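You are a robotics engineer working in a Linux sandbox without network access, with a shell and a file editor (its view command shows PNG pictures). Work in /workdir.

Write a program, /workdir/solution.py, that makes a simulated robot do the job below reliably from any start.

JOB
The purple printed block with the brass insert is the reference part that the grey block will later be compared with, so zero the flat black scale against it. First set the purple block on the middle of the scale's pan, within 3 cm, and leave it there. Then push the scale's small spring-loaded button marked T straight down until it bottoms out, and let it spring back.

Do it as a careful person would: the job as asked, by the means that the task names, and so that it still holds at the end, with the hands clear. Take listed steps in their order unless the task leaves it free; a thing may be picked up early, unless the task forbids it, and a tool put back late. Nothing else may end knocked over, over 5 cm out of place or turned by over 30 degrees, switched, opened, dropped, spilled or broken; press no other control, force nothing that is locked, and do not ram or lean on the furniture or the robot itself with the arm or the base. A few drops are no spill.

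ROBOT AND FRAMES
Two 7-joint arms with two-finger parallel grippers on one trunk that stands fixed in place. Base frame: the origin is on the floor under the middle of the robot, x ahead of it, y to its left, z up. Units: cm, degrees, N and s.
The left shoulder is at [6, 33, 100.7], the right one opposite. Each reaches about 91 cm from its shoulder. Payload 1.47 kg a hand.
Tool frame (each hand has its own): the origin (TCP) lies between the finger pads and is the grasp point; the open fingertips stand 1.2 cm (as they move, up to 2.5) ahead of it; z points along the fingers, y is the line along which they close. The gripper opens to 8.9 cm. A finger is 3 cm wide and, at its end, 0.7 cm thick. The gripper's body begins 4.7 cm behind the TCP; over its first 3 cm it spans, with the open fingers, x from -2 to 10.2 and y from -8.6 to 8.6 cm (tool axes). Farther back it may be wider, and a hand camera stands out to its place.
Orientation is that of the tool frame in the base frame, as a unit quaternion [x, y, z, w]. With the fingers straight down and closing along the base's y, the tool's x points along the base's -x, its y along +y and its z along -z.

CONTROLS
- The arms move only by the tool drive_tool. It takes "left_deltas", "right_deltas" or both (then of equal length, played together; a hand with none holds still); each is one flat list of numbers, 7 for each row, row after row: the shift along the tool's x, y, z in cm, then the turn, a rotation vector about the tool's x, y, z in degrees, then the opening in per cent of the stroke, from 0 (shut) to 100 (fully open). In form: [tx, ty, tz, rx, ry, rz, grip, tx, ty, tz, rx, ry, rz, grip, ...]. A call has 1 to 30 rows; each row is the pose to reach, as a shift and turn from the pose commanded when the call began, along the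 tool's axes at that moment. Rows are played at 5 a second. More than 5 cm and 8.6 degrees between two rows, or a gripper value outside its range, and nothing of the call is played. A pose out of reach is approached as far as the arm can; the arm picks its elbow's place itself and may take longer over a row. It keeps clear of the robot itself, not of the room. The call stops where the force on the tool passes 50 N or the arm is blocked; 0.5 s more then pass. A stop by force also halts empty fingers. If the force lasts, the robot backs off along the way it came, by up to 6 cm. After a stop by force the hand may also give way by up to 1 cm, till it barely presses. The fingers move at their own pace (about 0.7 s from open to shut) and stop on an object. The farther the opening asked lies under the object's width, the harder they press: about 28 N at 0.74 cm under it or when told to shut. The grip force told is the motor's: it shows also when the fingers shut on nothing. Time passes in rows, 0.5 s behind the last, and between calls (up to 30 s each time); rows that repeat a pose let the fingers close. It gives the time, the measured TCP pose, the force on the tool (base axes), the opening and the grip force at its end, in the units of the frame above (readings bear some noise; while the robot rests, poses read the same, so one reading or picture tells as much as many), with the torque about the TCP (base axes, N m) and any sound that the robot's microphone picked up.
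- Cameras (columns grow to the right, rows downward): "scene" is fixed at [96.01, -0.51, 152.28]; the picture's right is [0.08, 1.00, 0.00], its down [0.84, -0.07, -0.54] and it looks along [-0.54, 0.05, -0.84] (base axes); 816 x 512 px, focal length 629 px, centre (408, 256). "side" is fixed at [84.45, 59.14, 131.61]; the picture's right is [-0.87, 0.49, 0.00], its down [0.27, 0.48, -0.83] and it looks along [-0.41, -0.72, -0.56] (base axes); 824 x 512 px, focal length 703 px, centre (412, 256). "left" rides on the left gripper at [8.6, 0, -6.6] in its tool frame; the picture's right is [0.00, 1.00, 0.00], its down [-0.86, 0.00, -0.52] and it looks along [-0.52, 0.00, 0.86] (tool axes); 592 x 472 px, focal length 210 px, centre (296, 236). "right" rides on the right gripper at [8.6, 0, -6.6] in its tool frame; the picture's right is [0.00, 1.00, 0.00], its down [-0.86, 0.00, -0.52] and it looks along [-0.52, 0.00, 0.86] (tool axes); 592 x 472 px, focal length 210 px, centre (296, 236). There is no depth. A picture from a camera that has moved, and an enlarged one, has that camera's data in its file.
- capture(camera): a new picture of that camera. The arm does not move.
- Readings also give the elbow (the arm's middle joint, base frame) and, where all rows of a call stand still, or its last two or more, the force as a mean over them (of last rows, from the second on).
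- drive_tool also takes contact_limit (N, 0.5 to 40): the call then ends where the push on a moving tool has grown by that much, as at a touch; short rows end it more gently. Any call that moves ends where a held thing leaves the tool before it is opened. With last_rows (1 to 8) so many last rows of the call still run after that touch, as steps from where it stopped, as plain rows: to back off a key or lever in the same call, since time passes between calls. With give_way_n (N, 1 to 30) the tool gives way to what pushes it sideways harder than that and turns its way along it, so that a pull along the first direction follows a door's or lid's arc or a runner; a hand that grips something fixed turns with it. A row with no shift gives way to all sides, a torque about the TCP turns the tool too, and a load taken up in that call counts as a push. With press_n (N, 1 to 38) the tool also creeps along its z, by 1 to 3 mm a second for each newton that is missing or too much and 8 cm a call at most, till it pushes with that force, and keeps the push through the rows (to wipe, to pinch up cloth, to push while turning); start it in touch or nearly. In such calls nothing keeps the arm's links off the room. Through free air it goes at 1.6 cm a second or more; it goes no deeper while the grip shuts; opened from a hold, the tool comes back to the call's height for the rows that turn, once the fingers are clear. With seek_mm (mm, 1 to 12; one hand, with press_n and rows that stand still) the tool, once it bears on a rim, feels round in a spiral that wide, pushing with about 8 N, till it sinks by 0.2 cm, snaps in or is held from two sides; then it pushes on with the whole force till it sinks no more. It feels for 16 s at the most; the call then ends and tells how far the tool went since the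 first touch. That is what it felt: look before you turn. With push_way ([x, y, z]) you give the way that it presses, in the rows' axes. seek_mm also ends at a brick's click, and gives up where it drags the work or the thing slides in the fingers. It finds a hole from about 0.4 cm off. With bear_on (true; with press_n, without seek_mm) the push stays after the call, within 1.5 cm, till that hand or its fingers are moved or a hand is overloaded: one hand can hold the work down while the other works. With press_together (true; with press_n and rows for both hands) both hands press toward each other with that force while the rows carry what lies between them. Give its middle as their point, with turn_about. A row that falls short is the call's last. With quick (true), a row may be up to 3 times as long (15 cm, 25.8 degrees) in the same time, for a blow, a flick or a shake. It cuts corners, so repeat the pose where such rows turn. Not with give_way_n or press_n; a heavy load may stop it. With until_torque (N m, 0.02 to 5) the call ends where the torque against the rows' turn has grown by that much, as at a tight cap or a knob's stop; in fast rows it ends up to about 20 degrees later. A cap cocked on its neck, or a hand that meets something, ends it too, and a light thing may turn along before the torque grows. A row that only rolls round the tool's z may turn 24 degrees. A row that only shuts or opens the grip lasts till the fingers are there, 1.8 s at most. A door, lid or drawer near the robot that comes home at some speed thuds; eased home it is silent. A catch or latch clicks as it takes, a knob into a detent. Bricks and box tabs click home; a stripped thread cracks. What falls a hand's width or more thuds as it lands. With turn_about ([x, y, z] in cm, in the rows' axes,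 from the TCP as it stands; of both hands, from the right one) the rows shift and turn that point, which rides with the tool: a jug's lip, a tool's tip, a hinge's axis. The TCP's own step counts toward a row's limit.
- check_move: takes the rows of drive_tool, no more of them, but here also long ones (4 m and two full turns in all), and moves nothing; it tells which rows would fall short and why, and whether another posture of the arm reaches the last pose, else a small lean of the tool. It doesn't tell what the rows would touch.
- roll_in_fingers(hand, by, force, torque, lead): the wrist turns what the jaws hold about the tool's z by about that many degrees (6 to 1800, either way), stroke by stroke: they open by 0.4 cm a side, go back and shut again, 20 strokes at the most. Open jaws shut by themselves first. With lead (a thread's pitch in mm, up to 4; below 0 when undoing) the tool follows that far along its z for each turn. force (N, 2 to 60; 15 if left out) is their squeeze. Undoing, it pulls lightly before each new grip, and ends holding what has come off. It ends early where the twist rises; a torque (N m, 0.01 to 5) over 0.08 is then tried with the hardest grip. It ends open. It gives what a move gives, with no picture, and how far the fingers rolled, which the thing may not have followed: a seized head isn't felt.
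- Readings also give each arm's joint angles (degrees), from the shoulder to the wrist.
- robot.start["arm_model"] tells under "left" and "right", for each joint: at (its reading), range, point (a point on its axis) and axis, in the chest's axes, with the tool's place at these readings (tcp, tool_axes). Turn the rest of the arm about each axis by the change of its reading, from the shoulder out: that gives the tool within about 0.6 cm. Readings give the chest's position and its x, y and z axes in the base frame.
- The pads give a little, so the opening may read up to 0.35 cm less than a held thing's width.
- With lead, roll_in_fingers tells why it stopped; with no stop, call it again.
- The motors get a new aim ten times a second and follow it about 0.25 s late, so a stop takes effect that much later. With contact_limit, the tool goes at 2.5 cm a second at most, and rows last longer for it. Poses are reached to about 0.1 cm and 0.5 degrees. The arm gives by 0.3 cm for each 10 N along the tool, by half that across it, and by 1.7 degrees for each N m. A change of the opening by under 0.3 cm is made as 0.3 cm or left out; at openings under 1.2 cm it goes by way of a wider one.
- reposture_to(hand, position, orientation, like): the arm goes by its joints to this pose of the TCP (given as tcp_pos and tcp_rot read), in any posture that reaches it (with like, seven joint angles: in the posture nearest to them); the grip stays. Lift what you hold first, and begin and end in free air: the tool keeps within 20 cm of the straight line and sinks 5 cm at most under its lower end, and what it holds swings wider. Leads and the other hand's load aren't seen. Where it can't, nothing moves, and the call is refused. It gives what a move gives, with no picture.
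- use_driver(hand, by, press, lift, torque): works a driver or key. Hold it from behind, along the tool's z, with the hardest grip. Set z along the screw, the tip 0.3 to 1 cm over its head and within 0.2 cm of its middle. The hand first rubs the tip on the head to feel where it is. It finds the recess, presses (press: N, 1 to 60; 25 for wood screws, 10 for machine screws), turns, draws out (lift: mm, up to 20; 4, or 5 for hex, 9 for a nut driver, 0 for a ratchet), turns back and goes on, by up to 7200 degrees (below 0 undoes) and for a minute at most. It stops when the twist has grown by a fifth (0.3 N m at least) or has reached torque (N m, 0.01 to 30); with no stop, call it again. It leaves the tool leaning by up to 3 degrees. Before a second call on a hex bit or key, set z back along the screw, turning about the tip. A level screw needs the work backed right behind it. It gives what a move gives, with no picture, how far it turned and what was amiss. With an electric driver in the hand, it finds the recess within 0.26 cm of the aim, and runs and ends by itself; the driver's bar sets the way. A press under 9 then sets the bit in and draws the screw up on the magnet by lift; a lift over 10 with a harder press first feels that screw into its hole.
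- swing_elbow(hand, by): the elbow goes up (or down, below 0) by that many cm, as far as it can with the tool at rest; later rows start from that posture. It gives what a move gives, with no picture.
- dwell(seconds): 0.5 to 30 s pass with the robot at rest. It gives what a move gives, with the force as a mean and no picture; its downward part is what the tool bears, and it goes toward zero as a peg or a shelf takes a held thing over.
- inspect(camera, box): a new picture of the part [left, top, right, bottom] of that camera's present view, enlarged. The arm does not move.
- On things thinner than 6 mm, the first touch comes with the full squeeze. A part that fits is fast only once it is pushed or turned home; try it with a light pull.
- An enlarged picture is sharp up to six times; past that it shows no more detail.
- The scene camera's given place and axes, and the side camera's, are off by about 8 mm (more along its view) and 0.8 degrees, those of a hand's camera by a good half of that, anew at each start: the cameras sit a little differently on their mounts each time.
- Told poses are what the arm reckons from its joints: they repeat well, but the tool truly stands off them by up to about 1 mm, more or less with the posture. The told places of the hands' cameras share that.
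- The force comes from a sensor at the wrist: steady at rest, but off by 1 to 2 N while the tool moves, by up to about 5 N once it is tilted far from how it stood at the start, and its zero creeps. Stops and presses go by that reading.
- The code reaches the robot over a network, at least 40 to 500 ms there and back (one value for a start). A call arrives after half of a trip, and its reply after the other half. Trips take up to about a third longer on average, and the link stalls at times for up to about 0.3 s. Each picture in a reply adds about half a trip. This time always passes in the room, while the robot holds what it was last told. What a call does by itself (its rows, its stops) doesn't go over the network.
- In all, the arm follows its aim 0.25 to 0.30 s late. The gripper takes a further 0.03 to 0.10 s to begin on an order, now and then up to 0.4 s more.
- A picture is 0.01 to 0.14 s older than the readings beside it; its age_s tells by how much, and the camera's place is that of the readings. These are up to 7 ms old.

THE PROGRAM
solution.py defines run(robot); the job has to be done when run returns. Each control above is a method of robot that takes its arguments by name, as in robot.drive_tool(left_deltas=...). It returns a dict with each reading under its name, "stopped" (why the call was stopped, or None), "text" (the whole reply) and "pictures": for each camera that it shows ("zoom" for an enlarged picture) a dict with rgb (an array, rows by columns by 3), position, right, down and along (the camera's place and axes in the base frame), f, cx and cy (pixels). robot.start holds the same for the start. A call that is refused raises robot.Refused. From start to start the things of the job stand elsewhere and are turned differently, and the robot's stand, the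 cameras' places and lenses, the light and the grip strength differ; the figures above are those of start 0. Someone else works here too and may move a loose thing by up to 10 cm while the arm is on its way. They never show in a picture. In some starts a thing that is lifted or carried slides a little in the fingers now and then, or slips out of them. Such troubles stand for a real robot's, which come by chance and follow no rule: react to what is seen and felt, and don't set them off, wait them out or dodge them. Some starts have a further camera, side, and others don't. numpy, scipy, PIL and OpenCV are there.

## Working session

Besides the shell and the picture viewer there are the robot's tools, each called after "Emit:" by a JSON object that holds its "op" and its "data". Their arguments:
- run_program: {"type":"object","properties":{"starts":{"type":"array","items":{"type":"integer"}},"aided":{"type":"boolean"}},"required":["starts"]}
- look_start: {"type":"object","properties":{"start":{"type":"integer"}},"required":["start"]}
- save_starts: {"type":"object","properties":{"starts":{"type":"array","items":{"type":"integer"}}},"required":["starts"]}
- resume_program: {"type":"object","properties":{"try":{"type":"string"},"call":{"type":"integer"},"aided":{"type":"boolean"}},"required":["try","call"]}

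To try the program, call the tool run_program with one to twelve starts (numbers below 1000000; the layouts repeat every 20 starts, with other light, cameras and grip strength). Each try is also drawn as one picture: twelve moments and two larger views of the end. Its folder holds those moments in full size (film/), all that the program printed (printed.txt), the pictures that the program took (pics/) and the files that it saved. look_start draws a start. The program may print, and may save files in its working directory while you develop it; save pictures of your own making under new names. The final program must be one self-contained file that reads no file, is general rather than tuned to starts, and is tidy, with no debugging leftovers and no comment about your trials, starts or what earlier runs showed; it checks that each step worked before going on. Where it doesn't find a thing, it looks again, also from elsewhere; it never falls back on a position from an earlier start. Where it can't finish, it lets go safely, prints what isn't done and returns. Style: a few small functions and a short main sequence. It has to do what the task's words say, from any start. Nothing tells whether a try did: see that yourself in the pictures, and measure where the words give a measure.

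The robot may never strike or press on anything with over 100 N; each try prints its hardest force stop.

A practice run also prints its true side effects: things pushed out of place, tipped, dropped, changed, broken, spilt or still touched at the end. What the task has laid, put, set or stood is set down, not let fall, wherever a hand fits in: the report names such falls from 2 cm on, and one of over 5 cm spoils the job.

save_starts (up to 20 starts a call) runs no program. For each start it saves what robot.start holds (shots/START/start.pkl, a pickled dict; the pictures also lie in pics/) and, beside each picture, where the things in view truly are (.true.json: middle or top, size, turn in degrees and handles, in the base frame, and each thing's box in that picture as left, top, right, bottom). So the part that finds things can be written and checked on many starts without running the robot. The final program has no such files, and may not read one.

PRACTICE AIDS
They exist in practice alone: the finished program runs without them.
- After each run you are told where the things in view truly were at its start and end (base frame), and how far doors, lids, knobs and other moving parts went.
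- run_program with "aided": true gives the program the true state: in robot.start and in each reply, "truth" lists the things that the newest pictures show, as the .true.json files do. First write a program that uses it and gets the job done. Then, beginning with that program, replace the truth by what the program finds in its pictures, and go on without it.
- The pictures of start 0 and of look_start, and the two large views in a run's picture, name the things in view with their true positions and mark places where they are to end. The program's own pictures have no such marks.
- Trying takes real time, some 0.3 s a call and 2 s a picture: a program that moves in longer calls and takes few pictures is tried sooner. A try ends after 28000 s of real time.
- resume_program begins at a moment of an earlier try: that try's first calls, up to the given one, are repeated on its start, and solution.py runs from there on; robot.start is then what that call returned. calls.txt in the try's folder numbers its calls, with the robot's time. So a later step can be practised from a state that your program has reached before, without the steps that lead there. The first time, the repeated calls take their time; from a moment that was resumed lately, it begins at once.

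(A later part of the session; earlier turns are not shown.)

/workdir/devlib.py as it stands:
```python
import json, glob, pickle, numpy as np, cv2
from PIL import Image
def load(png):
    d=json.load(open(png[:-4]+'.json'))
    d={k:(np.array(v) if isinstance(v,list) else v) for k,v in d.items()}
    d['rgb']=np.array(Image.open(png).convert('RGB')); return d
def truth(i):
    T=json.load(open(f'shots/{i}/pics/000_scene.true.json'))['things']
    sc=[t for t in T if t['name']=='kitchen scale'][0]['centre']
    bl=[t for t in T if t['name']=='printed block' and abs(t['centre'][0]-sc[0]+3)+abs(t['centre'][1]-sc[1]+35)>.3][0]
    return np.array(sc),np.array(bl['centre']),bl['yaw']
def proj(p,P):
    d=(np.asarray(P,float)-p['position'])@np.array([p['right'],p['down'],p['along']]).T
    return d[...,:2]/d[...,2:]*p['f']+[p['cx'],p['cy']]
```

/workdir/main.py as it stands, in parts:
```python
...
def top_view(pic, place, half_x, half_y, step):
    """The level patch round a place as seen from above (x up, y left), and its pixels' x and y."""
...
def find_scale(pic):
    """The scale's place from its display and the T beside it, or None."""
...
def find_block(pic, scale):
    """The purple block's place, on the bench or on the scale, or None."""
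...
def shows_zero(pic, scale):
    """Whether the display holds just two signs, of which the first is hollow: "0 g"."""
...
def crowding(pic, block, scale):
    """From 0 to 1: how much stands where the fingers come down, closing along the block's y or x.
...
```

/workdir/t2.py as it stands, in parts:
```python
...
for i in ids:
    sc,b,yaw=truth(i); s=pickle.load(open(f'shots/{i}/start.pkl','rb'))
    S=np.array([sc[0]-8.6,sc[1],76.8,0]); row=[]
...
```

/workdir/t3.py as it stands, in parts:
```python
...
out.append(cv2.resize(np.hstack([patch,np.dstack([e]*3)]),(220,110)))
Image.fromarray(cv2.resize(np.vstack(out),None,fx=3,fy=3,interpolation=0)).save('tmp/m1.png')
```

Emit:
{"op": "run_program", "data": {"starts": [0,1,13,15], "aided": true}}

```text
start 0: the program ran to its end; ended at 346 s after 231 calls; force stops 0; side effects: none; picture: runs/004_start0/film.png
truly, at the start (base frame, cm): printed block middle [55.4, -11.5, 76.0], turned 115.0 degrees; kitchen scale pan top [69.8, 10.0, 76.8], turned -90.0 degrees; kitchen scale tare button middle [59.4, 4.5, 76.9], slid to -0.0 (shut 0.0, open 0.2); large brass insert middle [55.4, -11.5, 77.2], slid to 0.0 (shut 0.0, open 0.6); kitchen scale middle [68.0, 10.0, 75.9], turned -90.0 degrees; large brass insert middle [65.0, -25.0, 77.2], slid to 0.0 (shut 0.0, open 0.6); printed block middle [65.0, -25.0, 76.0], turned -90.0 degrees; sponge middle [82.0, 27.0, 76.6]; sanding block middle [82.0, 42.0, 76.5], turned -86.0 degrees; pliers middle [78.7, -12.2, 75.8], turned -86.0 degrees
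truly, at the end (base frame, cm): printed block middle [69.7, 9.9, 77.8], turned 161.0 degrees; kitchen scale pan top [69.8, 10.0, 76.8], turned -90.0 degrees; kitchen scale tare button middle [59.4, 4.5, 76.9], slid to -0.0 (shut 0.0, open 0.2); large brass insert middle [65.0, -25.0, 77.2], slid to 0.0 (shut 0.0, open 0.6); printed block middle [65.0, -25.0, 76.0], turned -90.0 degrees
truly, parts that move: kitchen scale tare button slides from 0 (shut) to 2 (open) mm: -0 at the start, -0 to 1.5 on the way, -0 at the end; large brass insert slides from 0 (shut) to 6 (open) mm: 0 at the start, 0 to 0 on the way, 0 at the end; press handle slides from 0 (shut) to 58 (open) mm: -0 at the start, -0 to -0 on the way, -0 at the end; insert press switch turns from -12 (shut) to 12 (open) degrees: -12 at the start, -12 to -12 on the way, -12 at the end; top grey drawer unit drawer slides from 0 (shut) to 455 (open) mm: 0 at the start, 0 to 0 on the way, 0 at the end
commanded pose now lies on the row's line, as far along as the tool got 
207 t307.4 l n2 [59.51, 4.43, 79.32] F[0.1, 0.2, 2.2] g0.0/22.6 j[64, 49, -47, 91, 41, 58, -23]  
208 t309.2 l n6 [59.46, 4.44, 85.62] F[0.1, 0.4, 0.2] g0.0/23.0 j[65, 43, -50, 89, 36, 63, -21]  
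209 t311.1 l n3 [59.45, 4.44, 85.63] F[0.0, 0.0, 0.3] g8.88/0.0 j[65, 43, -50, 89, 36, 63, -21]  
    push_button -> False
210 t312.4 l n3 [56.97, 8.73, 86.14] F[0.1, 0.0, 0.5] g8.88/0.1 j[70, 37, -55, 100, 35, 61, -22]  
    find_scale -> [59.24  9.88 76.72  0.23]
    shows_zero -> True
    find_block -> [ 69.19   9.24  76.72 -19.68]
213 t314.5 l n4 [64.07, 11.21, 86.64] F[0.4, 0.2, 0.5] g8.88/0.1 j[67, 35, -51, 107, 46, 35, -30]  
    find_block -> [ 69.63   9.65  76.72 -18.89]
    crowding -> (0.00, 1.00)
215 t316.2 l n4 [57.0, 8.7, 86.21] F[0.5, 0.0, 0.8] g8.88/0.1 j[70, 37, -55, 101, 35, 60, -22]  
    find_scale -> [59.26  9.85 76.67  0.17]
217 t318.9 l n9 [57.05, 6.45, 86.14] F[0.0, 0.3, 0.3] g8.88/0.1 j[75, 44, -62, 97, 42, 65, 30]  
    find_scale -> None
219 t323.1 l n16 [58.82, 10.09, 86.11] F[0.3, -0.1, 0.4] g8.88/0.1 j[59, 34, -43, 98, 27, 58, -74]  
    find_scale -> [59.26 10.1  76.59  0.25]
221 t325.2 l n6 [60.19, 10.1, 86.11] F[0.2, 0.5, 0.4] g8.88/0.1 j[53, 34, -37, 94, 24, 59, -103]  
    find_scale -> [59.35 10.09 76.68  0.22]
    locate_button -> [59.46  4.44 76.95]
223 t328.5 l n12 [59.36, 4.46, 85.08] F[0.1, 0.1, 0.6] g0.0/22.2 j[65, 44, -50, 89, 36, 63, -21]  
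224 t329.8 l n3 [59.36, 4.42, 85.09] F[0.1, 0.2, 0.3] g0.0/23.2 j[65, 44, -50, 89, 36, 63, -21]  
225 t331.3 l n4 [59.52, 4.46, 80.9] F[0.1, 0.1, 0.3] g0.0/22.2 j[64, 47, -47, 90, 38, 59, -22]  
226 t335.6 l n29 [59.51, 4.44, 79.33] F[0.2, 0.4, 2.5] g0.0/21.4 j[64, 49, -47, 91, 40, 57, -23] stopped in row 19 (left hand): the force on the tool changed by as much as was asked; the commanded pose now lies on the row's line, as far along as the tool got 
227 t336.7 l n2 [59.51, 4.44, 79.34] F[0.0, 0.3, 2.5] g0.0/22.0 j[64, 49, -47, 91, 40, 57, -23]  
228 t338.6 l n6 [59.5, 4.48, 85.67] F[0.1, 0.1, 0.3] g0.0/22.4 j[64, 43, -49, 88, 35, 64, -20]  
229 t340.5 l n3 [59.49, 4.47, 85.66] F[0.2, 0.2, 0.5] g8.88/0.0 j[64, 43, -49, 88, 35, 64, -20]  
    push_button -> False
Not done: zeroing the scale (too many tries failed).
230 t342.1 l n5 [59.43, 4.52, 95.65] F[0.0, 0.1, 0.4] g8.88/0.0 j[65, 38, -53, 80, 30, 76, -17]  
231 t346.2 l n17 [35.08, 45.04, 102.68] F[0.1, 0.3, 0.6] g8.88/0.1 j[48, -56, -46, 133, -37, 92, -11]

start 1: the program ran to its end; ended at 487 s after 259 calls; force stops 0; side effects: none; picture: runs/004_start1/film.png
truly, at the start (base frame, cm): printed block middle [61.5, -22.4, 76.0], turned -82.0 degrees; kitchen scale pan top [74.8, 10.0, 76.8], turned -90.0 degrees; kitchen scale tare button middle [64.4, 4.5, 76.9], slid to -0.0 (shut 0.0, open 0.2); large brass insert middle [61.5, -22.4, 77.2], slid to 0.0 (shut 0.0, open 0.6); large brass insert middle [70.0, -25.0, 77.2], slid to 0.0 (shut 0.0, open 0.6); printed block middle [70.0, -25.0, 76.0], turned -90.0 degrees; kitchen scale middle [73.0, 10.0, 75.9], turned -90.0 degrees; glue stick middle [84.5, -39.0, 79.8], turned -90.0 degrees; filament end middle [84.9, -29.5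, 75.2], turned -82.0 degrees; pliers middle [83.7, -12.2, 75.8], turned -86.0 degrees; sponge middle [87.0, 27.0, 76.6]
truly, at the end (base frame, cm): printed block middle [74.7, 10.3, 77.8], turned -58.0 degrees; kitchen scale pan top [74.8, 10.0, 76.8], turned -90.0 degrees; kitchen scale tare button middle [64.4, 4.5, 76.9], slid to -0.0 (shut 0.0, open 0.2)
truly, parts that move: kitchen scale tare button slides from 0 (shut) to 2 (open) mm: -0 at the start, -0 to 1.5 on the way, -0 at the end; large brass insert slides from 0 (shut) to 6 (open) mm: 0 at the start, 0 to 0 on the way, 0 at the end; press handle slides from 0 (shut) to 58 (open) mm: -0 at the start, -0 to -0 on the way, -0 at the end; insert press switch turns from -12 (shut) to 12 (open) degrees: -12 at the start, -12 to -12 on the way, -12 at the end; label maker power button slides from 0 (shut) to 2 (open) mm: -0 at the start, -0 to -0 on the way, -0 at the end
234 t438.1 l n2 [64.53, 4.42, 79.43] F[-0.3, 0.1, 1.9] g0.0/14.0 j[165, -80, -97, 72, -78, 86, 30]  
235 t440.3 l n6 [64.52, 4.43, 86.26] F[0.0, 0.2, -0.1] g0.0/16.7 j[165, -74, -93, 70, -74, 91, 29]  
236 t442.4 l n3 [64.53, 4.45, 86.24] F[-0.3, 0.1, -0.1] g8.88/0.0 j[165, -74, -93, 70, -74, 91, 29]  
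    push_button -> False
237 t444.1 l n3 [62.08, 9.14, 86.71] F[0.1, -0.1, 0.0] g8.88/0.0 j[154, -73, -91, 83, -72, 90, 34]  
    find_scale -> [64.34 10.3  77.3   0.36]
    shows_zero -> True
    find_block -> None
    find_block -> [74.3  10.76 77.3  33.39]
241 t448.1 l n4 [69.04, 12.49, 87.26] F[0.0, 0.1, 0.0] g8.88/0.1 j[143, -75, -91, 93, -88, 72, 40]  
    find_block -> [74.61 10.65 77.3  33.85]
    crowding -> (1.00, 0.00)
243 t450.6 l n4 [62.04, 9.03, 86.71] F[-0.1, -0.1, -0.4] g8.88/0.0 j[154, -72, -91, 84, -72, 89, 34]  
    find_scale -> [64.32 10.31 77.3   0.32]
245 t454.0 l n9 [62.25, 6.8, 86.68] F[-0.3, 0.0, -0.5] g8.88/0.1 j[158, -70, -95, 80, -70, 88, 90]  
    find_scale -> None
247 t458.8 l n16 [63.92, 10.57, 86.74] F[-0.3, -0.1, 0.1] g8.88/0.0 j[154, -75, -90, 80, -75, 92, -23]  
    find_scale -> [64.68 10.27 77.2   0.26]
249 t461.5 l n5 [65.11, 10.43, 86.68] F[0.1, 0.1, 0.0] g8.88/0.1 j[156, -77, -89, 76, -77, 94, -54]  
    find_scale -> [64.82 10.16 77.17  0.28]
    locate_button -> [64.51  4.46 77.52]
251 t465.5 l n12 [64.47, 4.5, 85.74] F[-0.1, 0.1, -0.1] g0.0/16.4 j[165, -74, -94, 70, -74, 90, 29]  
252 t467.2 l n3 [64.46, 4.51, 85.74] F[-0.1, 0.2, -0.1] g0.0/16.2 j[165, -74, -94, 70, -74, 90, 29]  
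253 t469.0 l n4 [64.49, 4.47, 81.55] F[-0.2, 0.0, 0.0] g0.0/16.4 j[165, -78, -95, 72, -77, 87, 31]  
254 t474.6 l n29 [64.57, 4.4, 79.41] F[0.0, 0.4, 2.3] g0.0/14.2 j[165, -80, -97, 72, -78, 86, 30] stopped in row 23 (left hand): the force on the tool changed by as much as was asked; the commanded pose now lies on the row's line, as far along as the tool got 
255 t475.9 l n2 [64.57, 4.4, 79.42] F[0.2, 0.2, 2.2] g0.0/14.3 j[165, -80, -97, 72, -78, 86, 30]  
256 t478.1 l n6 [64.56, 4.41, 86.24] F[0.2, 0.0, -0.1] g0.0/16.5 j[166, -74, -94, 69, -74, 91, 29]  
257 t480.3 l n3 [64.57, 4.42, 86.23] F[0.2, -0.1, -0.1] g8.83/0.0 j[166, -74, -94, 69, -74, 91, 29]  
    push_button -> False
Not done: zeroing the scale (too many tries failed).
258 t482.3 l n5 [64.51, 4.43, 95.68] F[-0.3, -0.2, -0.2] g8.83/0.1 j[170, -67, -91, 59, -69, 100, 25]  
259 t486.9 l n18 [34.9, 44.97, 102.67] F[-0.3, -0.3, 0.3] g8.83/0.0 j[79, -87, -44, 129, -55, 121, 13]

start 13: the program ran to its end; ended at 383 s after 237 calls; force stops 0; side effects: none; picture: runs/004_start13/film.png
truly, at the start (base frame, cm): printed block middle [62.7, -19.2, 76.0], turned -180.0 degrees; kitchen scale pan top [69.8, 10.0, 76.8], turned -90.0 degrees; kitchen scale tare button middle [59.4, 4.5, 76.9], slid to -0.0 (shut 0.0, open 0.2); large brass insert middle [65.0, -25.0, 77.2], slid to 0.0 (shut 0.0, open 0.6); large brass insert middle [62.7, -19.2, 77.2], slid to 0.0 (shut 0.0, open 0.6); printed block middle [65.0, -25.0, 76.0], turned -90.0 degrees; kitchen scale middle [68.0, 10.0, 75.9], turned -90.0 degrees; glue stick middle [79.5, -39.0, 79.8], turned -90.0 degrees; filament end middle [79.9, -29.5, 75.2], turned -82.0 degrees; pliers middle [78.7, -12.2, 75.8], turned -86.0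 degrees; press handle middle [92.1, -12.0, 95.4], slid to -0.0 (shut 0.0, open 5.8); sponge middle [82.0, 27.0, 76.6]; steel parts dish middle [90.0, -42.5, 76.6], turned -90.0 degrees
truly, at the end (base frame, cm): printed block middle [70.1, 10.4, 77.8], turned -110.0 degrees; kitchen scale pan top [69.8, 10.0, 76.8], turned -90.0 degrees; kitchen scale tare button middle [59.4, 4.5, 76.9], slid to -0.0 (shut 0.0, open 0.2); large brass insert middle [65.0, -25.0, 77.2], slid to 0.0 (shut 0.0, open 0.6); printed block middle [65.0, -25.0, 76.0], turned -90.0 degrees
truly, parts that move: kitchen scale tare button slides from 0 (shut) to 2 (open) mm: -0 at the start, -0 to 1.5 on the way, -0 at the end; large brass insert slides from 0 (shut) to 6 (open) mm: 0 at the start, 0 to 0 on the way, 0 at the end; press handle slides from 0 (shut) to 58 (open) mm: -0 at the start, -0 to -0 on the way, -0 at the end; insert press switch turns from -12 (shut) to 12 (open) degrees: -12 at the start, -12 to -12 on the way, -12 at the end
ked; the commanded pose now lies on the row's line, as far along as the tool got 
213 t341.3 l n2 [59.43, 4.41, 79.36] F[-0.5, 0.4, 2.2] g0.0/21.9 j[38, 38, -12, 93, 10, 49, -5]  
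214 t343.2 l n6 [59.44, 4.39, 85.52] F[-0.2, 0.3, -0.4] g0.0/21.4 j[38, 33, -12, 91, 8, 56, -4]  
215 t345.2 l n3 [59.43, 4.38, 85.5] F[-0.1, 0.2, -0.5] g8.88/0.1 j[38, 33, -12, 91, 8, 56, -4]  
    push_button -> False
216 t346.6 l n3 [57.21, 9.38, 86.0] F[-0.2, 0.0, 0.2] g8.88/0.0 j[37, 25, -14, 102, 7, 53, -5]  
    find_scale -> [59.48 10.46 76.59  0.38]
    shows_zero -> True
    find_block -> [69.79  9.76 76.59 -7.43]
219 t349.2 l n4 [64.59, 11.63, 86.48] F[-0.5, 0.0, 0.1] g8.88/0.0 j[33, 24, -14, 109, 11, 26, -7]  
    find_block -> [ 70.35  10.83  76.59 -18.64]
    crowding -> (0.00, 1.00)
221 t351.2 l n4 [57.21, 9.32, 86.09] F[-0.5, 0.5, -0.2] g8.88/0.0 j[36, 24, -13, 102, 6, 52, -4]  
    find_scale -> [59.49 10.48 76.62  0.41]
223 t354.1 l n9 [57.37, 6.97, 85.94] F[-0.5, 0.4, -0.4] g8.88/0.0 j[46, 28, -23, 99, 13, 55, 47]  
    find_scale -> None
225 t358.5 l n16 [59.0, 10.68, 86.08] F[0.1, 0.6, -0.1] g8.88/0.1 j[27, 26, -5, 99, 3, 54, -58]  
    find_scale -> [59.87 10.28 76.47  0.36]
227 t360.8 l n6 [60.39, 10.66, 86.0] F[-0.1, 0.7, -0.5] g8.88/0.0 j[22, 28, 0, 96, 0, 55, -87]  
    find_scale -> [59.96  9.97 76.54  0.25]
    locate_button -> [59.48  4.49 76.84]
229 t364.3 l n12 [59.45, 4.48, 85.08] F[-0.2, 0.2, 0.4] g0.0/22.8 j[39, 33, -13, 91, 9, 56, -5]  
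230 t365.7 l n3 [59.46, 4.49, 85.09] F[-0.2, 0.4, 0.5] g0.0/22.8 j[38, 33, -13, 91, 9, 56, -5]  
231 t367.4 l n4 [59.54, 4.53, 80.79] F[-0.3, 0.3, 0.0] g0.0/23.1 j[38, 37, -12, 92, 10, 51, -6]  
232 t371.5 l n29 [59.49, 4.48, 79.38] F[-0.3, 0.5, 2.2] g0.0/21.9 j[38, 38, -12, 93, 9, 49, -6] stopped in row 17 (left hand): the force on the tool changed by as much as was asked; the commanded pose now lies on the row's line, as far along as the tool got 
233 t372.8 l n2 [59.49, 4.48, 79.38] F[-0.3, 0.7, 2.3] g0.0/21.8 j[38, 38, -12, 93, 9, 49, -6]  
234 t374.7 l n6 [59.43, 4.49, 85.49] F[-0.4, 0.6, -0.1] g0.0/22.5 j[38, 32, -13, 91, 8, 56, -5]  
235 t376.7 l n3 [59.45, 4.47, 85.48] F[-0.5, 0.7, -0.3] g8.88/0.2 j[38, 33, -12, 91, 8, 56, -4]  
    push_button -> False
Not done: zeroing the scale (too many tries failed).
236 t378.5 l n5 [59.48, 4.46, 95.78] F[-0.1, 0.1, -0.3] g8.88/0.1 j[38, 27, -13, 81, 6, 71, -3]  
237 t382.6 l n17 [35.11, 45.15, 102.49] F[-0.2, 0.5, 0.1] g8.88/0.0 j[19, -39, -31, 135, -19, 79, -30]

start 15: the program ran to its end; ended at 406 s after 220 calls; force stops 0; side effects: none; picture: runs/004_start15/film.png
truly, at the start (base frame, cm): printed block middle [59.9, 1.1, 76.0], turned 71.0 degrees; kitchen scale pan top [64.8, 15.0, 76.8], turned -90.0 degrees; kitchen scale tare button middle [54.4, 9.5, 76.9], slid to -0.0 (shut 0.0, open 0.2); large brass insert middle [60.0, -20.0, 77.2], slid to 0.0 (shut 0.0, open 0.6); printed block middle [60.0, -20.0, 76.0], turned -90.0 degrees; large brass insert middle [59.9, 1.1, 77.2], slid to 0.0 (shut 0.0, open 0.6); filament end middle [74.9, -24.5, 75.2], turned -82.0 degrees; glue stick middle [74.5, -34.0, 79.8], turned -90.0 degrees; pliers middle [73.7, -7.2, 75.8], turned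 -86.0 degrees; kitchen scale middle [63.0, 15.0, 75.9], turned -90.0 degrees; press handle middle [87.1, -7.0, 95.4], slid to -0.0 (shut 0.0, open 5.8); failed print middle [89.0, -21.2, 75.6], turned -115.0 degrees; sponge middle [77.0, 32.0, 76.6]; steel parts dish middle [85.0, -37.5, 76.6], turned -90.0 degrees; iron's lead middle [91.9, -2.7, 97.2]; insert press switch middle [92.2, -11.1, 79.2], turned to -12.0 degrees (shut -12.0, open 12.0)
truly, at the end (base frame, cm): printed block middle [65.0, 14.4, 77.8], turned 72.0 degrees; kitchen scale pan top [64.8, 15.0, 76.8], turned -90.0 degrees; kitchen scale tare button middle [54.4, 9.5, 76.9], slid to -0.0 (shut 0.0, open 0.2); 34 mm screw middle [59.2, -68.5, 75.2], turned 51.0 degrees; large brass insert middle [60.0, -20.0, 77.2], slid to 0.0 (shut 0.0, open 0.6); 35 mm screw middle [55.2, -72.4, 75.2], turned -19.0 degrees; brass standoff middle [50.5, -75.3, 75.2], turned -158.0 degrees; 34 mm screw middle [57.0, -71.3, 75.2], turned -4.0 degrees; printed block middle [60.0, -20.0, 76.0], turned -90.0 degrees
truly, parts that move: kitchen scale tare button slides from 0 (shut) to 2 (open) mm: -0 at the start, -0 to 1.5 on the way, -0 at the end; large brass insert slides from 0 (shut) to 6 (open) mm: 0 at the start, 0 to 0 on the way, 0 at the end; press handle slides from 0 (shut) to 58 (open) mm: -0 at the start, -0 to -0 on the way, -0 at the end; insert press switch turns from -12 (shut) to 12 (open) degrees: -12 at the start, -12 to -12 on the way, -12 at the end
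ow 26 (left hand): the force on the tool changed by as much as was asked; the commanded pose now lies on the row's line, as far along as the tool got 
198 t363.0 l n2 [54.39, 9.32, 79.41] F[0.0, 0.2, 1.8] g0.0/22.6 j[58, 31, -34, 111, 25, 44, -16]  
199 t365.1 l n6 [54.44, 9.37, 86.68] F[0.0, 0.2, -0.5] g0.0/23.2 j[60, 23, -38, 108, 18, 53, -12]  
200 t367.3 l n3 [54.44, 9.36, 86.66] F[0.1, 0.2, -0.3] g8.89/0.0 j[60, 23, -38, 108, 18, 53, -12]  
    push_button -> False
201 t368.9 l n3 [52.4, 13.03, 87.11] F[0.2, 0.2, -0.3] g8.89/0.1 j[61, 17, -40, 117, 14, 50, -10]  
    find_scale -> [ 54.73  14.32  77.72 359.87]
    shows_zero -> True
    find_block -> [63.98 13.35 77.72 71.14]
204 t372.0 l n4 [58.78, 15.24, 87.62] F[-0.2, 0.2, -0.3] g8.89/0.0 j[57, 15, -39, 124, 21, 24, -15]  
    find_block -> [ 65.19  13.79  77.72 -17.31]
    crowding -> (0.00, 1.00)
206 t374.4 l n4 [52.43, 13.06, 87.06] F[0.3, 0.4, -0.5] g8.89/0.0 j[63, 17, -42, 116, 14, 51, -10]  
    find_scale -> [ 54.77  14.31  77.7  359.9 ]
208 t377.8 l n9 [52.63, 10.82, 87.24] F[0.3, 0.0, -0.2] g8.89/0.1 j[71, 22, -49, 113, 21, 53, 41]  
    find_scale -> [ 55.05  14.87  77.62 359.9 ]
210 t382.4 l n16 [54.21, 14.53, 87.12] F[-0.1, 0.0, -0.5] g8.89/0.1 j[50, 17, -31, 114, 11, 51, -65]  
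    find_scale -> [ 54.14  14.27  77.7  359.98]
    locate_button -> [54.38  9.39 77.97]
212 t385.4 l n8 [54.32, 9.42, 86.12] F[0.3, 0.3, -0.5] g0.0/22.3 j[59, 24, -37, 108, 18, 53, -13]  
213 t387.0 l n3 [54.34, 9.42, 86.15] F[0.5, 0.4, -0.5] g0.0/22.9 j[60, 24, -37, 108, 18, 53, -13]  
214 t388.7 l n4 [54.38, 9.4, 81.96] F[0.5, 0.1, -0.2] g0.0/23.4 j[58, 28, -35, 110, 21, 47, -14]  
215 t394.8 l n29 [54.46, 9.34, 79.41] F[-0.1, 0.4, 1.7] g0.0/22.2 j[57, 31, -34, 111, 24, 44, -16] stopped in row 26 (left hand): the force on the tool changed by as much as was asked; the commanded pose now lies on the row's line, as far along as the tool got 
216 t396.1 l n2 [54.46, 9.34, 79.41] F[0.3, 0.1, 1.5] g0.0/21.9 j[57, 31, -34, 111, 24, 44, -16]  
217 t398.2 l n6 [54.33, 9.37, 86.65] F[0.2, 0.1, -0.4] g0.0/22.0 j[60, 23, -37, 109, 18, 52, -12]  
218 t400.3 l n3 [54.34, 9.37, 86.64] F[0.2, 0.2, -0.2] g8.89/0.1 j[60, 23, -37, 109, 18, 52, -12]  
    push_button -> False
Not done: zeroing the scale (too many tries failed).
219 t402.2 l n5 [54.48, 9.38, 95.72] F[0.4, 0.2, -0.4] g8.89/0.0 j[60, 16, -39, 101, 11, 65, -8]  
220 t406.1 l n15 [35.01, 45.06, 102.81] F[0.5, 0.2, -0.4] g8.89/0.1 j[38, -49, -42, 134, -31, 87, -16]
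```

```bash
cd /workdir; cut -c1-150 runs/004_start1/printed.txt | grep -v -E 'shows_zero|TRUTH kitchen' | head -90; for i in 0 13 15; do echo == $i; cut -c1-190 runs/004_start$i/printed.txt | grep -E 'plan_|crowding|pick_up|left the|TRUTH printed' | head -14; done
```

```text
      TRUTH printed block [61.5, -22.4, 76.0] -82.0 0
      TRUTH printed block [70.0, -25.0, 76.0] -90.0 0
    find_scale -> [63.43  8.15 78.16  0.15]
  2 t1.8 r n2 [55.03, -27.45, 99.26] F[0.0, 0.0, 0.0] g8.88/0.0 j[-69, 25, 87, 107, -26, 73, -153]  
  3 t4.8 r n10 [35.01, -45.04, 102.75] F[-0.3, -0.2, 0.0] g8.88/0.0 j[-129, 58, 133, 133, -39, 94, -161]  
  4 t10.2 l n22 [61.22, 7.01, 87.62] F[-0.2, -0.1, -0.2] g8.88/0.0 j[166, -44, -126, 86, -37, 68, 21]  
    find_scale -> [64.29 10.31 77.24  0.37]
    find_block -> None
    find_block -> None
    find_block -> [ 60.01 -23.56  75.44  14.8 ]
  9 t15.6 l n11 [57.61, -12.35, 85.93] F[0.3, 0.3, 0.4] g8.88/0.1 j[175, -78, -91, 79, -86, 78, 35]  
    find_block -> [ 61.51 -21.92  75.44   9.09]
    crowding -> (0.00, 0.50)
    plan_transfer -> (right, ([ 60.92 -22.01  77.48], 9.09, 30), ([74.18 10.06 79.28], 32.27, 30))
 11 t17.4 l n5 [57.63, -12.21, 87.62] F[0.2, 0.3, 0.0] g8.88/0.0 j[175, -76, -91, 79, -84, 78, 34]  
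 12 t22.9 l n23 [34.81, 44.94, 102.63] F[-0.3, -0.2, -0.1] g8.88/0.0 j[80, -88, -44, 129, -55, 122, 0]  
 13 t28.9 r n25 [60.89, -21.89, 84.39] F[-0.9, -0.8, 0.6] g6.21/0.0 j[-105, -33, 119, 125, 76, 20, -53]  
    find_block -> [ 61.78 -22.31  75.44  97.5 ]
 15 t30.9 r n2 [60.94, -22.08, 81.76] F[-1.1, -0.6, 0.6] g6.21/0.1 j[-111, -35, 126, 124, 84, 18, -60]  
 16 t35.8 r n22 [60.96, -22.11, 77.61] F[-1.1, -0.5, 0.8] g6.21/0.1 j[-114, -41, 130, 121, 96, 18, -68] stopped in row 19 (right hand): the force on t
 17 t37.2 r n2 [60.95, -22.13, 78.31] F[-0.8, -0.6, 0.5] g6.21/0.2 j[-113, -40, 129, 122, 94, 18, -67]  
 18 t39.0 r n3 [60.95, -22.13, 78.32] F[-0.9, -0.7, 0.4] g3.81/20.1 j[-113, -40, 129, 122, 94, 18, -67]  
      TRUTH printed block [61.4, -22.0, 76.0] -81.0 0
    pick_up -> True
 19 t41.2 r n6 [60.89, -22.16, 82.29] F[-1.1, -0.7, 0.4] g3.81/20.0 j[-108, -35, 123, 124, 83, 19, -58]  
 20 t46.0 r n19 [74.33, 10.08, 82.44] F[-0.9, -0.9, 0.3] g3.81/19.8 j[-124, -72, 129, 54, 63, 43, -25]  
      TRUTH printed block [74.7, 10.4, 80.1] -58.0 1
 21 t49.9 r n25 [74.33, 10.08, 80.21] F[-0.8, -0.8, 1.0] g3.81/20.1 j[-124, -74, 130, 53, 64, 41, -25] stopped in row 15 (right hand): the force on th
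      TRUTH printed block [74.7, 10.3, 77.8] -58.0 0
 22 t51.6 r n3 [74.32, 10.07, 80.21] F[-0.7, -0.7, 0.4] g6.21/0.2 j[-124, -74, 130, 54, 64, 41, -25]  
 23 t53.4 r n4 [74.36, 10.06, 86.22] F[-1.1, -0.7, 0.3] g6.21/0.0 j[-123, -69, 127, 54, 62, 46, -24]  
 24 t55.1 r n3 [74.36, 10.06, 86.2] F[-1.0, -0.5, 0.6] g8.88/0.1 j[-124, -69, 127, 53, 62, 47, -24]  
 25 t57.1 r n5 [74.27, 10.07, 95.71] F[-1.1, -0.5, 0.5] g8.88/0.1 j[-125, -64, 122, 47, 58, 57, -19]  
 26 t62.8 r n24 [34.9, -44.89, 102.76] F[0.1, -0.1, 0.2] g8.88/0.1 j[-62, -39, 30, 135, 19, 80, -74]  
 27 t67.2 l n17 [62.01, 9.08, 86.69] F[-0.2, -0.2, -0.5] g8.88/0.0 j[153, -74, -90, 84, -74, 91, 35]  
    find_scale -> [64.33 10.32 77.29  0.33]
    find_block -> None
    find_block -> [74.29 10.76 77.29 33.27]
 31 t71.1 l n4 [69.02, 12.47, 87.24] F[0.3, 0.1, -0.2] g8.88/0.1 j[143, -77, -89, 92, -90, 74, 40]  
    find_block -> [74.6  10.65 77.29 34.23]
    crowding -> (1.00, 0.00)
 33 t73.5 l n4 [62.04, 9.13, 86.64] F[0.4, 0.0, -0.3] g8.88/0.0 j[154, -74, -90, 84, -74, 91, 34]  
    find_scale -> [64.32 10.31 77.29  0.4 ]
 35 t77.1 l n9 [62.21, 6.81, 86.72] F[-0.2, 0.1, -0.3] g8.88/0.0 j[158, -72, -93, 80, -72, 90, 90]  
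    find_scale -> None
 37 t81.9 l n16 [63.83, 10.54, 86.68] F[0.1, 0.1, -0.2] g8.88/0.0 j[154, -77, -87, 80, -78, 94, -22]  
    find_scale -> [64.69 10.26 77.27  0.18]
 39 t84.5 l n5 [65.11, 10.47, 86.71] F[0.1, -0.1, -0.4] g8.88/0.1 j[157, -78, -87, 75, -78, 95, -54]  
    find_scale -> [64.84 10.12 77.22  0.25]
    locate_button -> [64.5   4.44 77.56]
 41 t88.6 l n12 [64.58, 4.46, 85.81] F[0.0, -0.1, -0.1] g0.0/10.9 j[166, -77, -91, 69, -77, 92, 29]  
 42 t90.1 l n3 [64.58, 4.47, 85.81] F[-0.1, 0.0, -0.2] g0.0/10.8 j[166, -77, -91, 69, -77, 92, 29]  
 43 t91.9 l n4 [64.49, 4.42, 81.52] F[-0.1, -0.1, 0.1] g0.0/10.6 j[165, -80, -94, 72, -79, 88, 31]  
 44 t97.5 l n29 [64.54, 4.42, 79.42] F[0.0, 0.2, 1.8] g0.0/14.0 j[164, -81, -95, 73, -80, 87, 31] stopped in row 23 (left hand): the force on the tool
 45 t98.8 l n2 [64.54, 4.42, 79.43] F[0.0, 0.1, 1.9] g0.0/14.5 j[164, -81, -95, 73, -80, 87, 31]  
 46 t101.1 l n6 [64.51, 4.41, 86.23] F[0.0, 0.4, -0.1] g0.0/11.4 j[166, -75, -92, 70, -75, 92, 30]  
 47 t103.2 l n3 [64.52, 4.43, 86.2] F[-0.1, 0.5, 0.0] g8.88/0.0 j[166, -75, -92, 70, -75, 92, 30]  
    push_button -> False
 48 t104.8 l n3 [61.97, 9.22, 86.72] F[0.0, 0.1, -0.3] g8.88/0.1 j[153, -74, -90, 84, -74, 90, 35]  
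    find_scale -> [64.33 10.32 77.27  0.38]
    find_block -> None
    find_block -> [74.31 10.76 77.27 33.24]
 52 t108.8 l n4 [69.05, 12.43, 87.08] F[0.2, 0.2, 0.0] g8.88/0.1 j[143, -76, -90, 92, -89, 73, 40]  
    find_block -> [74.6  10.66 77.27 33.79]
    crowding -> (1.00, 0.00)
 54 t111.2 l n4 [62.1, 9.07, 86.73] F[-0.3, 0.0, 0.0] g8.88/0.0 j[154, -74, -89, 83, -74, 91, 35]  
    find_scale -> [64.35 10.29 77.3   0.32]
 56 t114.6 l n9 [62.25, 6.91, 86.65] F[-0.2, 0.4, -0.2] g8.88/0.0 j[158, -71, -94, 80, -71, 89, 90]  
    find_scale -> None
 58 t119.5 l n16 [63.8, 10.47, 86.73] F[-0.2, -0.1, -0.1] g8.88/0.1 j[154, -76, -88, 80, -77, 93, -22]  
    find_scale -> [64.67 10.31 77.19  0.22]
 60 t122.0 l n5 [65.12, 10.47, 86.65] F[-0.1, 0.0, -0.2] g8.88/0.0 j[156, -78, -87, 76, -79, 95, -54]  
    find_scale -> [64.84 10.17 77.18  0.25]
    locate_button -> [64.55  4.48 77.52]
 62 t126.0 l n12 [64.56, 4.5, 85.73] F[-0.2, 0.1, -0.1] g0.0/16.2 j[166, -76, -93, 69, -75, 92, 29]  
 63 t127.5 l n3 [64.57, 4.52, 85.72] F[0.0, 0.0, -0.1] g0.0/16.5 j[166, -76, -93, 69, -76, 92, 29]  
 64 t129.3 l n4 [64.54, 4.44, 81.52] F[0.1, -0.1, -0.3] g0.0/16.3 j[164, -80, -94, 72, -79, 88, 31]  
 65 t134.7 l n29 [64.56, 4.45, 79.43] F[0.1, 0.1, 1.8] g0.0/14.4 j[164, -81, -95, 73, -80, 86, 31] stopped in row 23 (left hand): the force on the too
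 66 t136.2 l n2 [64.56, 4.45, 79.44] F[0.3, 0.0, 1.9] g0.0/14.3 j[164, -81, -95, 73, -80, 86, 31]  
 67 t138.3 l n6 [64.56, 4.43, 86.19] F[-0.2, 0.1, -0.3] g0.0/16.4 j[165, -75, -92, 70, -76, 92, 30]  
 68 t140.6 l n3 [64.57, 4.44, 86.18] F[-0.1, 0.2, -0.3] g8.83/0.1 j[165, -75, -92, 70, -76, 92, 30]  
    push_button -> False
 69 t142.3 l n3 [62.03, 9.11, 86.72] F[0.0, -0.1, 0.2] g8.83/0.1 j[154, -74, -90, 84, -74, 91, 35]  
    find_scale -> [64.34 10.31 77.28  0.38]
    find_block -> None
    find_block -> [74.3  10.77 77.28 33.49]
 73 t146.1 l n4 [69.0, 12.48, 87.13] F[0.5, 0.2, 0.3] g8.83/0.0 j[143, -76, -90, 93, -89, 73, 40]  
    find_block -> [74.6  10.67 77.28 33.84]
    crowding -> (1.00, 0.00)
 75 t148.5 l n4 [62.07, 9.03, 86.74] F[0.5, -0.1, 0.2] g8.83/0.1 j[154, -74, -89, 84, -75, 91, 35]  
== 0
      TRUTH printed block [55.4, -11.5, 76.0] 115.0 0
      TRUTH printed block [65.0, -25.0, 76.0] -90.0 0
    crowding -> (0.84, 1.00)
    plan_transfer -> (left, ([ 55.27 -11.61  77.09], 24.91, 0), ([69.62  9.93 78.89], -19.93, 0))
      TRUTH printed block [58.9, -17.2, 76.0] 119.0 0
    pick_up -> False
    crowding -> (0.58, 0.00)
    plan_transfer -> (left, ([ 58.66 -17.09  77.06], -60.10, 10), ([69.43  9.99 78.86], -19.93, 10))
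      TRUTH printed block [58.8, -17.3, 76.0] 120.0 0
    pick_up -> True
      TRUTH printed block [69.7, 9.9, 79.9] 161.0 0
    crowding -> (0.01, 1.00)
    crowding -> (1.00, 0.00)
    crowding -> (0.01, 1.00)
== 13
      TRUTH printed block [62.7, -19.2, 76.0] -180.0 0
      TRUTH printed block [65.0, -25.0, 76.0] -90.0 0
    crowding -> (0.00, 1.00)
    plan_transfer -> (left, ([ 63.   -18.2   76.89], -89.02, 30), ([69.3  10.71 78.69], -19.40, 30))
      TRUTH printed block [62.9, -19.2, 76.0] -179.0 0
    pick_up -> True
      TRUTH printed block [63.0, -19.2, 79.9] -179.0 0
 16 t28.6 l n16 [65.64, -6.04, 82.33] F[-0.3, -0.5, 0.9] g0.0/20.3 j[25, 42, 8, 90, 24, 23, -50] stopped in row 7 (left hand): the held thing left the tool; the commanded pose is now the mea
      TRUTH printed block [64.2, -9.6, 76.0] -160.0 0
    crowding -> (0.72, 0.00)
    plan_transfer -> (left, ([64.43 -9.   76.97], -70.23, 10), ([69.66 10.62 78.77], -19.37, 10))
      TRUTH printed block [64.6, -9.5, 76.0] -160.0 0
    pick_up -> True
      TRUTH printed block [64.5, -9.4, 80.0] -160.0 0
== 15
      TRUTH printed block [59.9, 1.1, 76.0] 71.0 0
      TRUTH printed block [60.0, -20.0, 76.0] -90.0 0
    crowding -> (0.43, 0.92)
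    plan_transfer -> (left, ([59.93  0.49 78.05], -19.00, 0), ([65.14 14.31 79.85], -17.55, 0))
      TRUTH printed block [59.7, 0.6, 76.0] 71.0 0
    pick_up -> True
      TRUTH printed block [65.1, 14.4, 80.0] 72.0 1
      TRUTH printed block [65.0, 14.4, 77.8] 72.0 1
      TRUTH printed block [65.0, 14.4, 77.8] 72.0 0
    crowding -> (0.00, 1.00)
    crowding -> (1.00, 0.00)
    crowding -> (0.00, 1.00)
    crowding -> (0.00, 1.00)
    crowding -> (0.00, 1.00)
```

```bash
cd /workdir; cat > t5.py <<'E'
from devlib import *
import main as M, sys
np.set_printoptions(precision=2,suppress=True)
tiles=[];disp=[]
for i in (0,1,13,15):
    sc,b,yaw=truth(i); S=np.array([sc[0]-8.6,sc[1],76.8,0]); n=0;m=0
    for f in sorted(glob.glob(f'runs/004_start{i}/pics/*.png')):
        if '000_' in f: continue
        if 'left' in f and n<4:
            p=load(f)
            if p['along'][2]>-.95: continue
            bb=M.find_block(p,S)
            if bb is None: continue
            patch,x,y=M.top_view(p,bb+[0,0,2,0],7,7,.1)
            steps=cv2.morphologyEx(cv2.medianBlur(patch,3),cv2.MORPH_GRADIENT,np.ones((3,3),np.uint8)).max(-1)
            t=np.hstack([patch,np.dstack([np.clip(steps*2.,0,255).astype(np.uint8)]*3)]).copy()
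            cv2.putText(t,str(np.round(M.crowding(p,bb,S),2)),(2,12),0,.4,(255,255,0)); tiles.append(t); n+=1
        if 'zoom' in f and m<8:
            p=load(f); s=M.find_scale(p)
            if s is None: continue
            t=M.top_view(p,s,1.5,3.5,.05)[0].copy(); cv2.putText(t,str(M.shows_zero(p,s)),(2,10),0,.4,(255,0,0)); disp.append(t); m+=1
    while n<4: tiles.append(np.zeros_like(tiles[0])); n+=1
A=np.vstack([np.hstack(tiles[k:k+4]) for k in range(0,16,4)]); B=np.vstack([np.hstack(disp[k:k+8]) for k in range(0,32,8)])
Image.fromarray(cv2.resize(np.vstack([A,B]),None,fx=1.3,fy=1.3)).save('tmp/m1.png')
for i in range(20):
    s=pickle.load(open(f'shots/{i}/start.pkl','rb')); print(i,np.round(s['left_joint angles']).astype(int),np.round(s['right_joint angles']).astype(int))
E
python3 t5.py
```

```text
0 [  80  -26  -62  129  -25   66 -149] [  83  -21  -50  120  -17   75 -141]
1 [ 105  -35  -76  120  -36   74 -136] [ -69   26   88  107  -27   74 -154]
2 [  38  -21  -16  124   -6   76 -155] [ -65   24   83  112  -26   67 -152]
3 [  85  -31  -66  127  -30   69 -146] [  80  -16  -57  126  -15   64 -149]
4 [  90  -29  -67  122  -28   72 -145] [  80  -31  -49  126  -24   77 -139]
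5 [  94  -26  -71  120  -26   71 -145] [  32   -6   -3  120    0   66 -151]
6 [  78  -24  -62  122  -22   71 -154] [ -58   37   90  105  -38   78 -139]
7 [  39  -14  -14  124   -4   70 -153] [  80  -32  -49  127  -24   76 -138]
8 [  57  -10  -27  113   -5   76 -149] [ 110  -42  -88  103  -43   82 -150]
9 [ -32   22   46   97  -17   68 -161] [  75  -12  -53  122  -10   66 -153]
10 [  85  -33  -64  126  -31   72 -145] [  83  -19  -50  118  -15   75 -141]
11 [  74  -33  -55  125  -27   78 -150] [  40   -7  -11  121   -2   66 -151]
12 [  40  -12  -13  116   -3   76 -152] [  83  -24  -51  124  -19   73 -140]
13 [  37   -9  -17  123   -3   66 -158] [ 109  -34  -87  103  -35   81 -151]
14 [  39  -19  -15  122   -5   76 -155] [  83  -28  -49  118  -21   81 -139]
15 [  72  -41  -55  130  -33   78 -148] [ -58   33   87  111  -35   71 -138]
16 [  68  -21  -44  116  -15   80 -151] [  42   -8  -13  119   -2   69 -150]
17 [  40  -13  -14  120   -3   73 -152] [  81  -32  -48  122  -23   81 -138]
18 [  39  -17  -15  123   -5   74 -154] [  56  -11  -27  118   -5   71 -149]
19 [  38  -22  -16  124   -6   77 -156] [  80  -34  -47  124  -24   82 -138]
```

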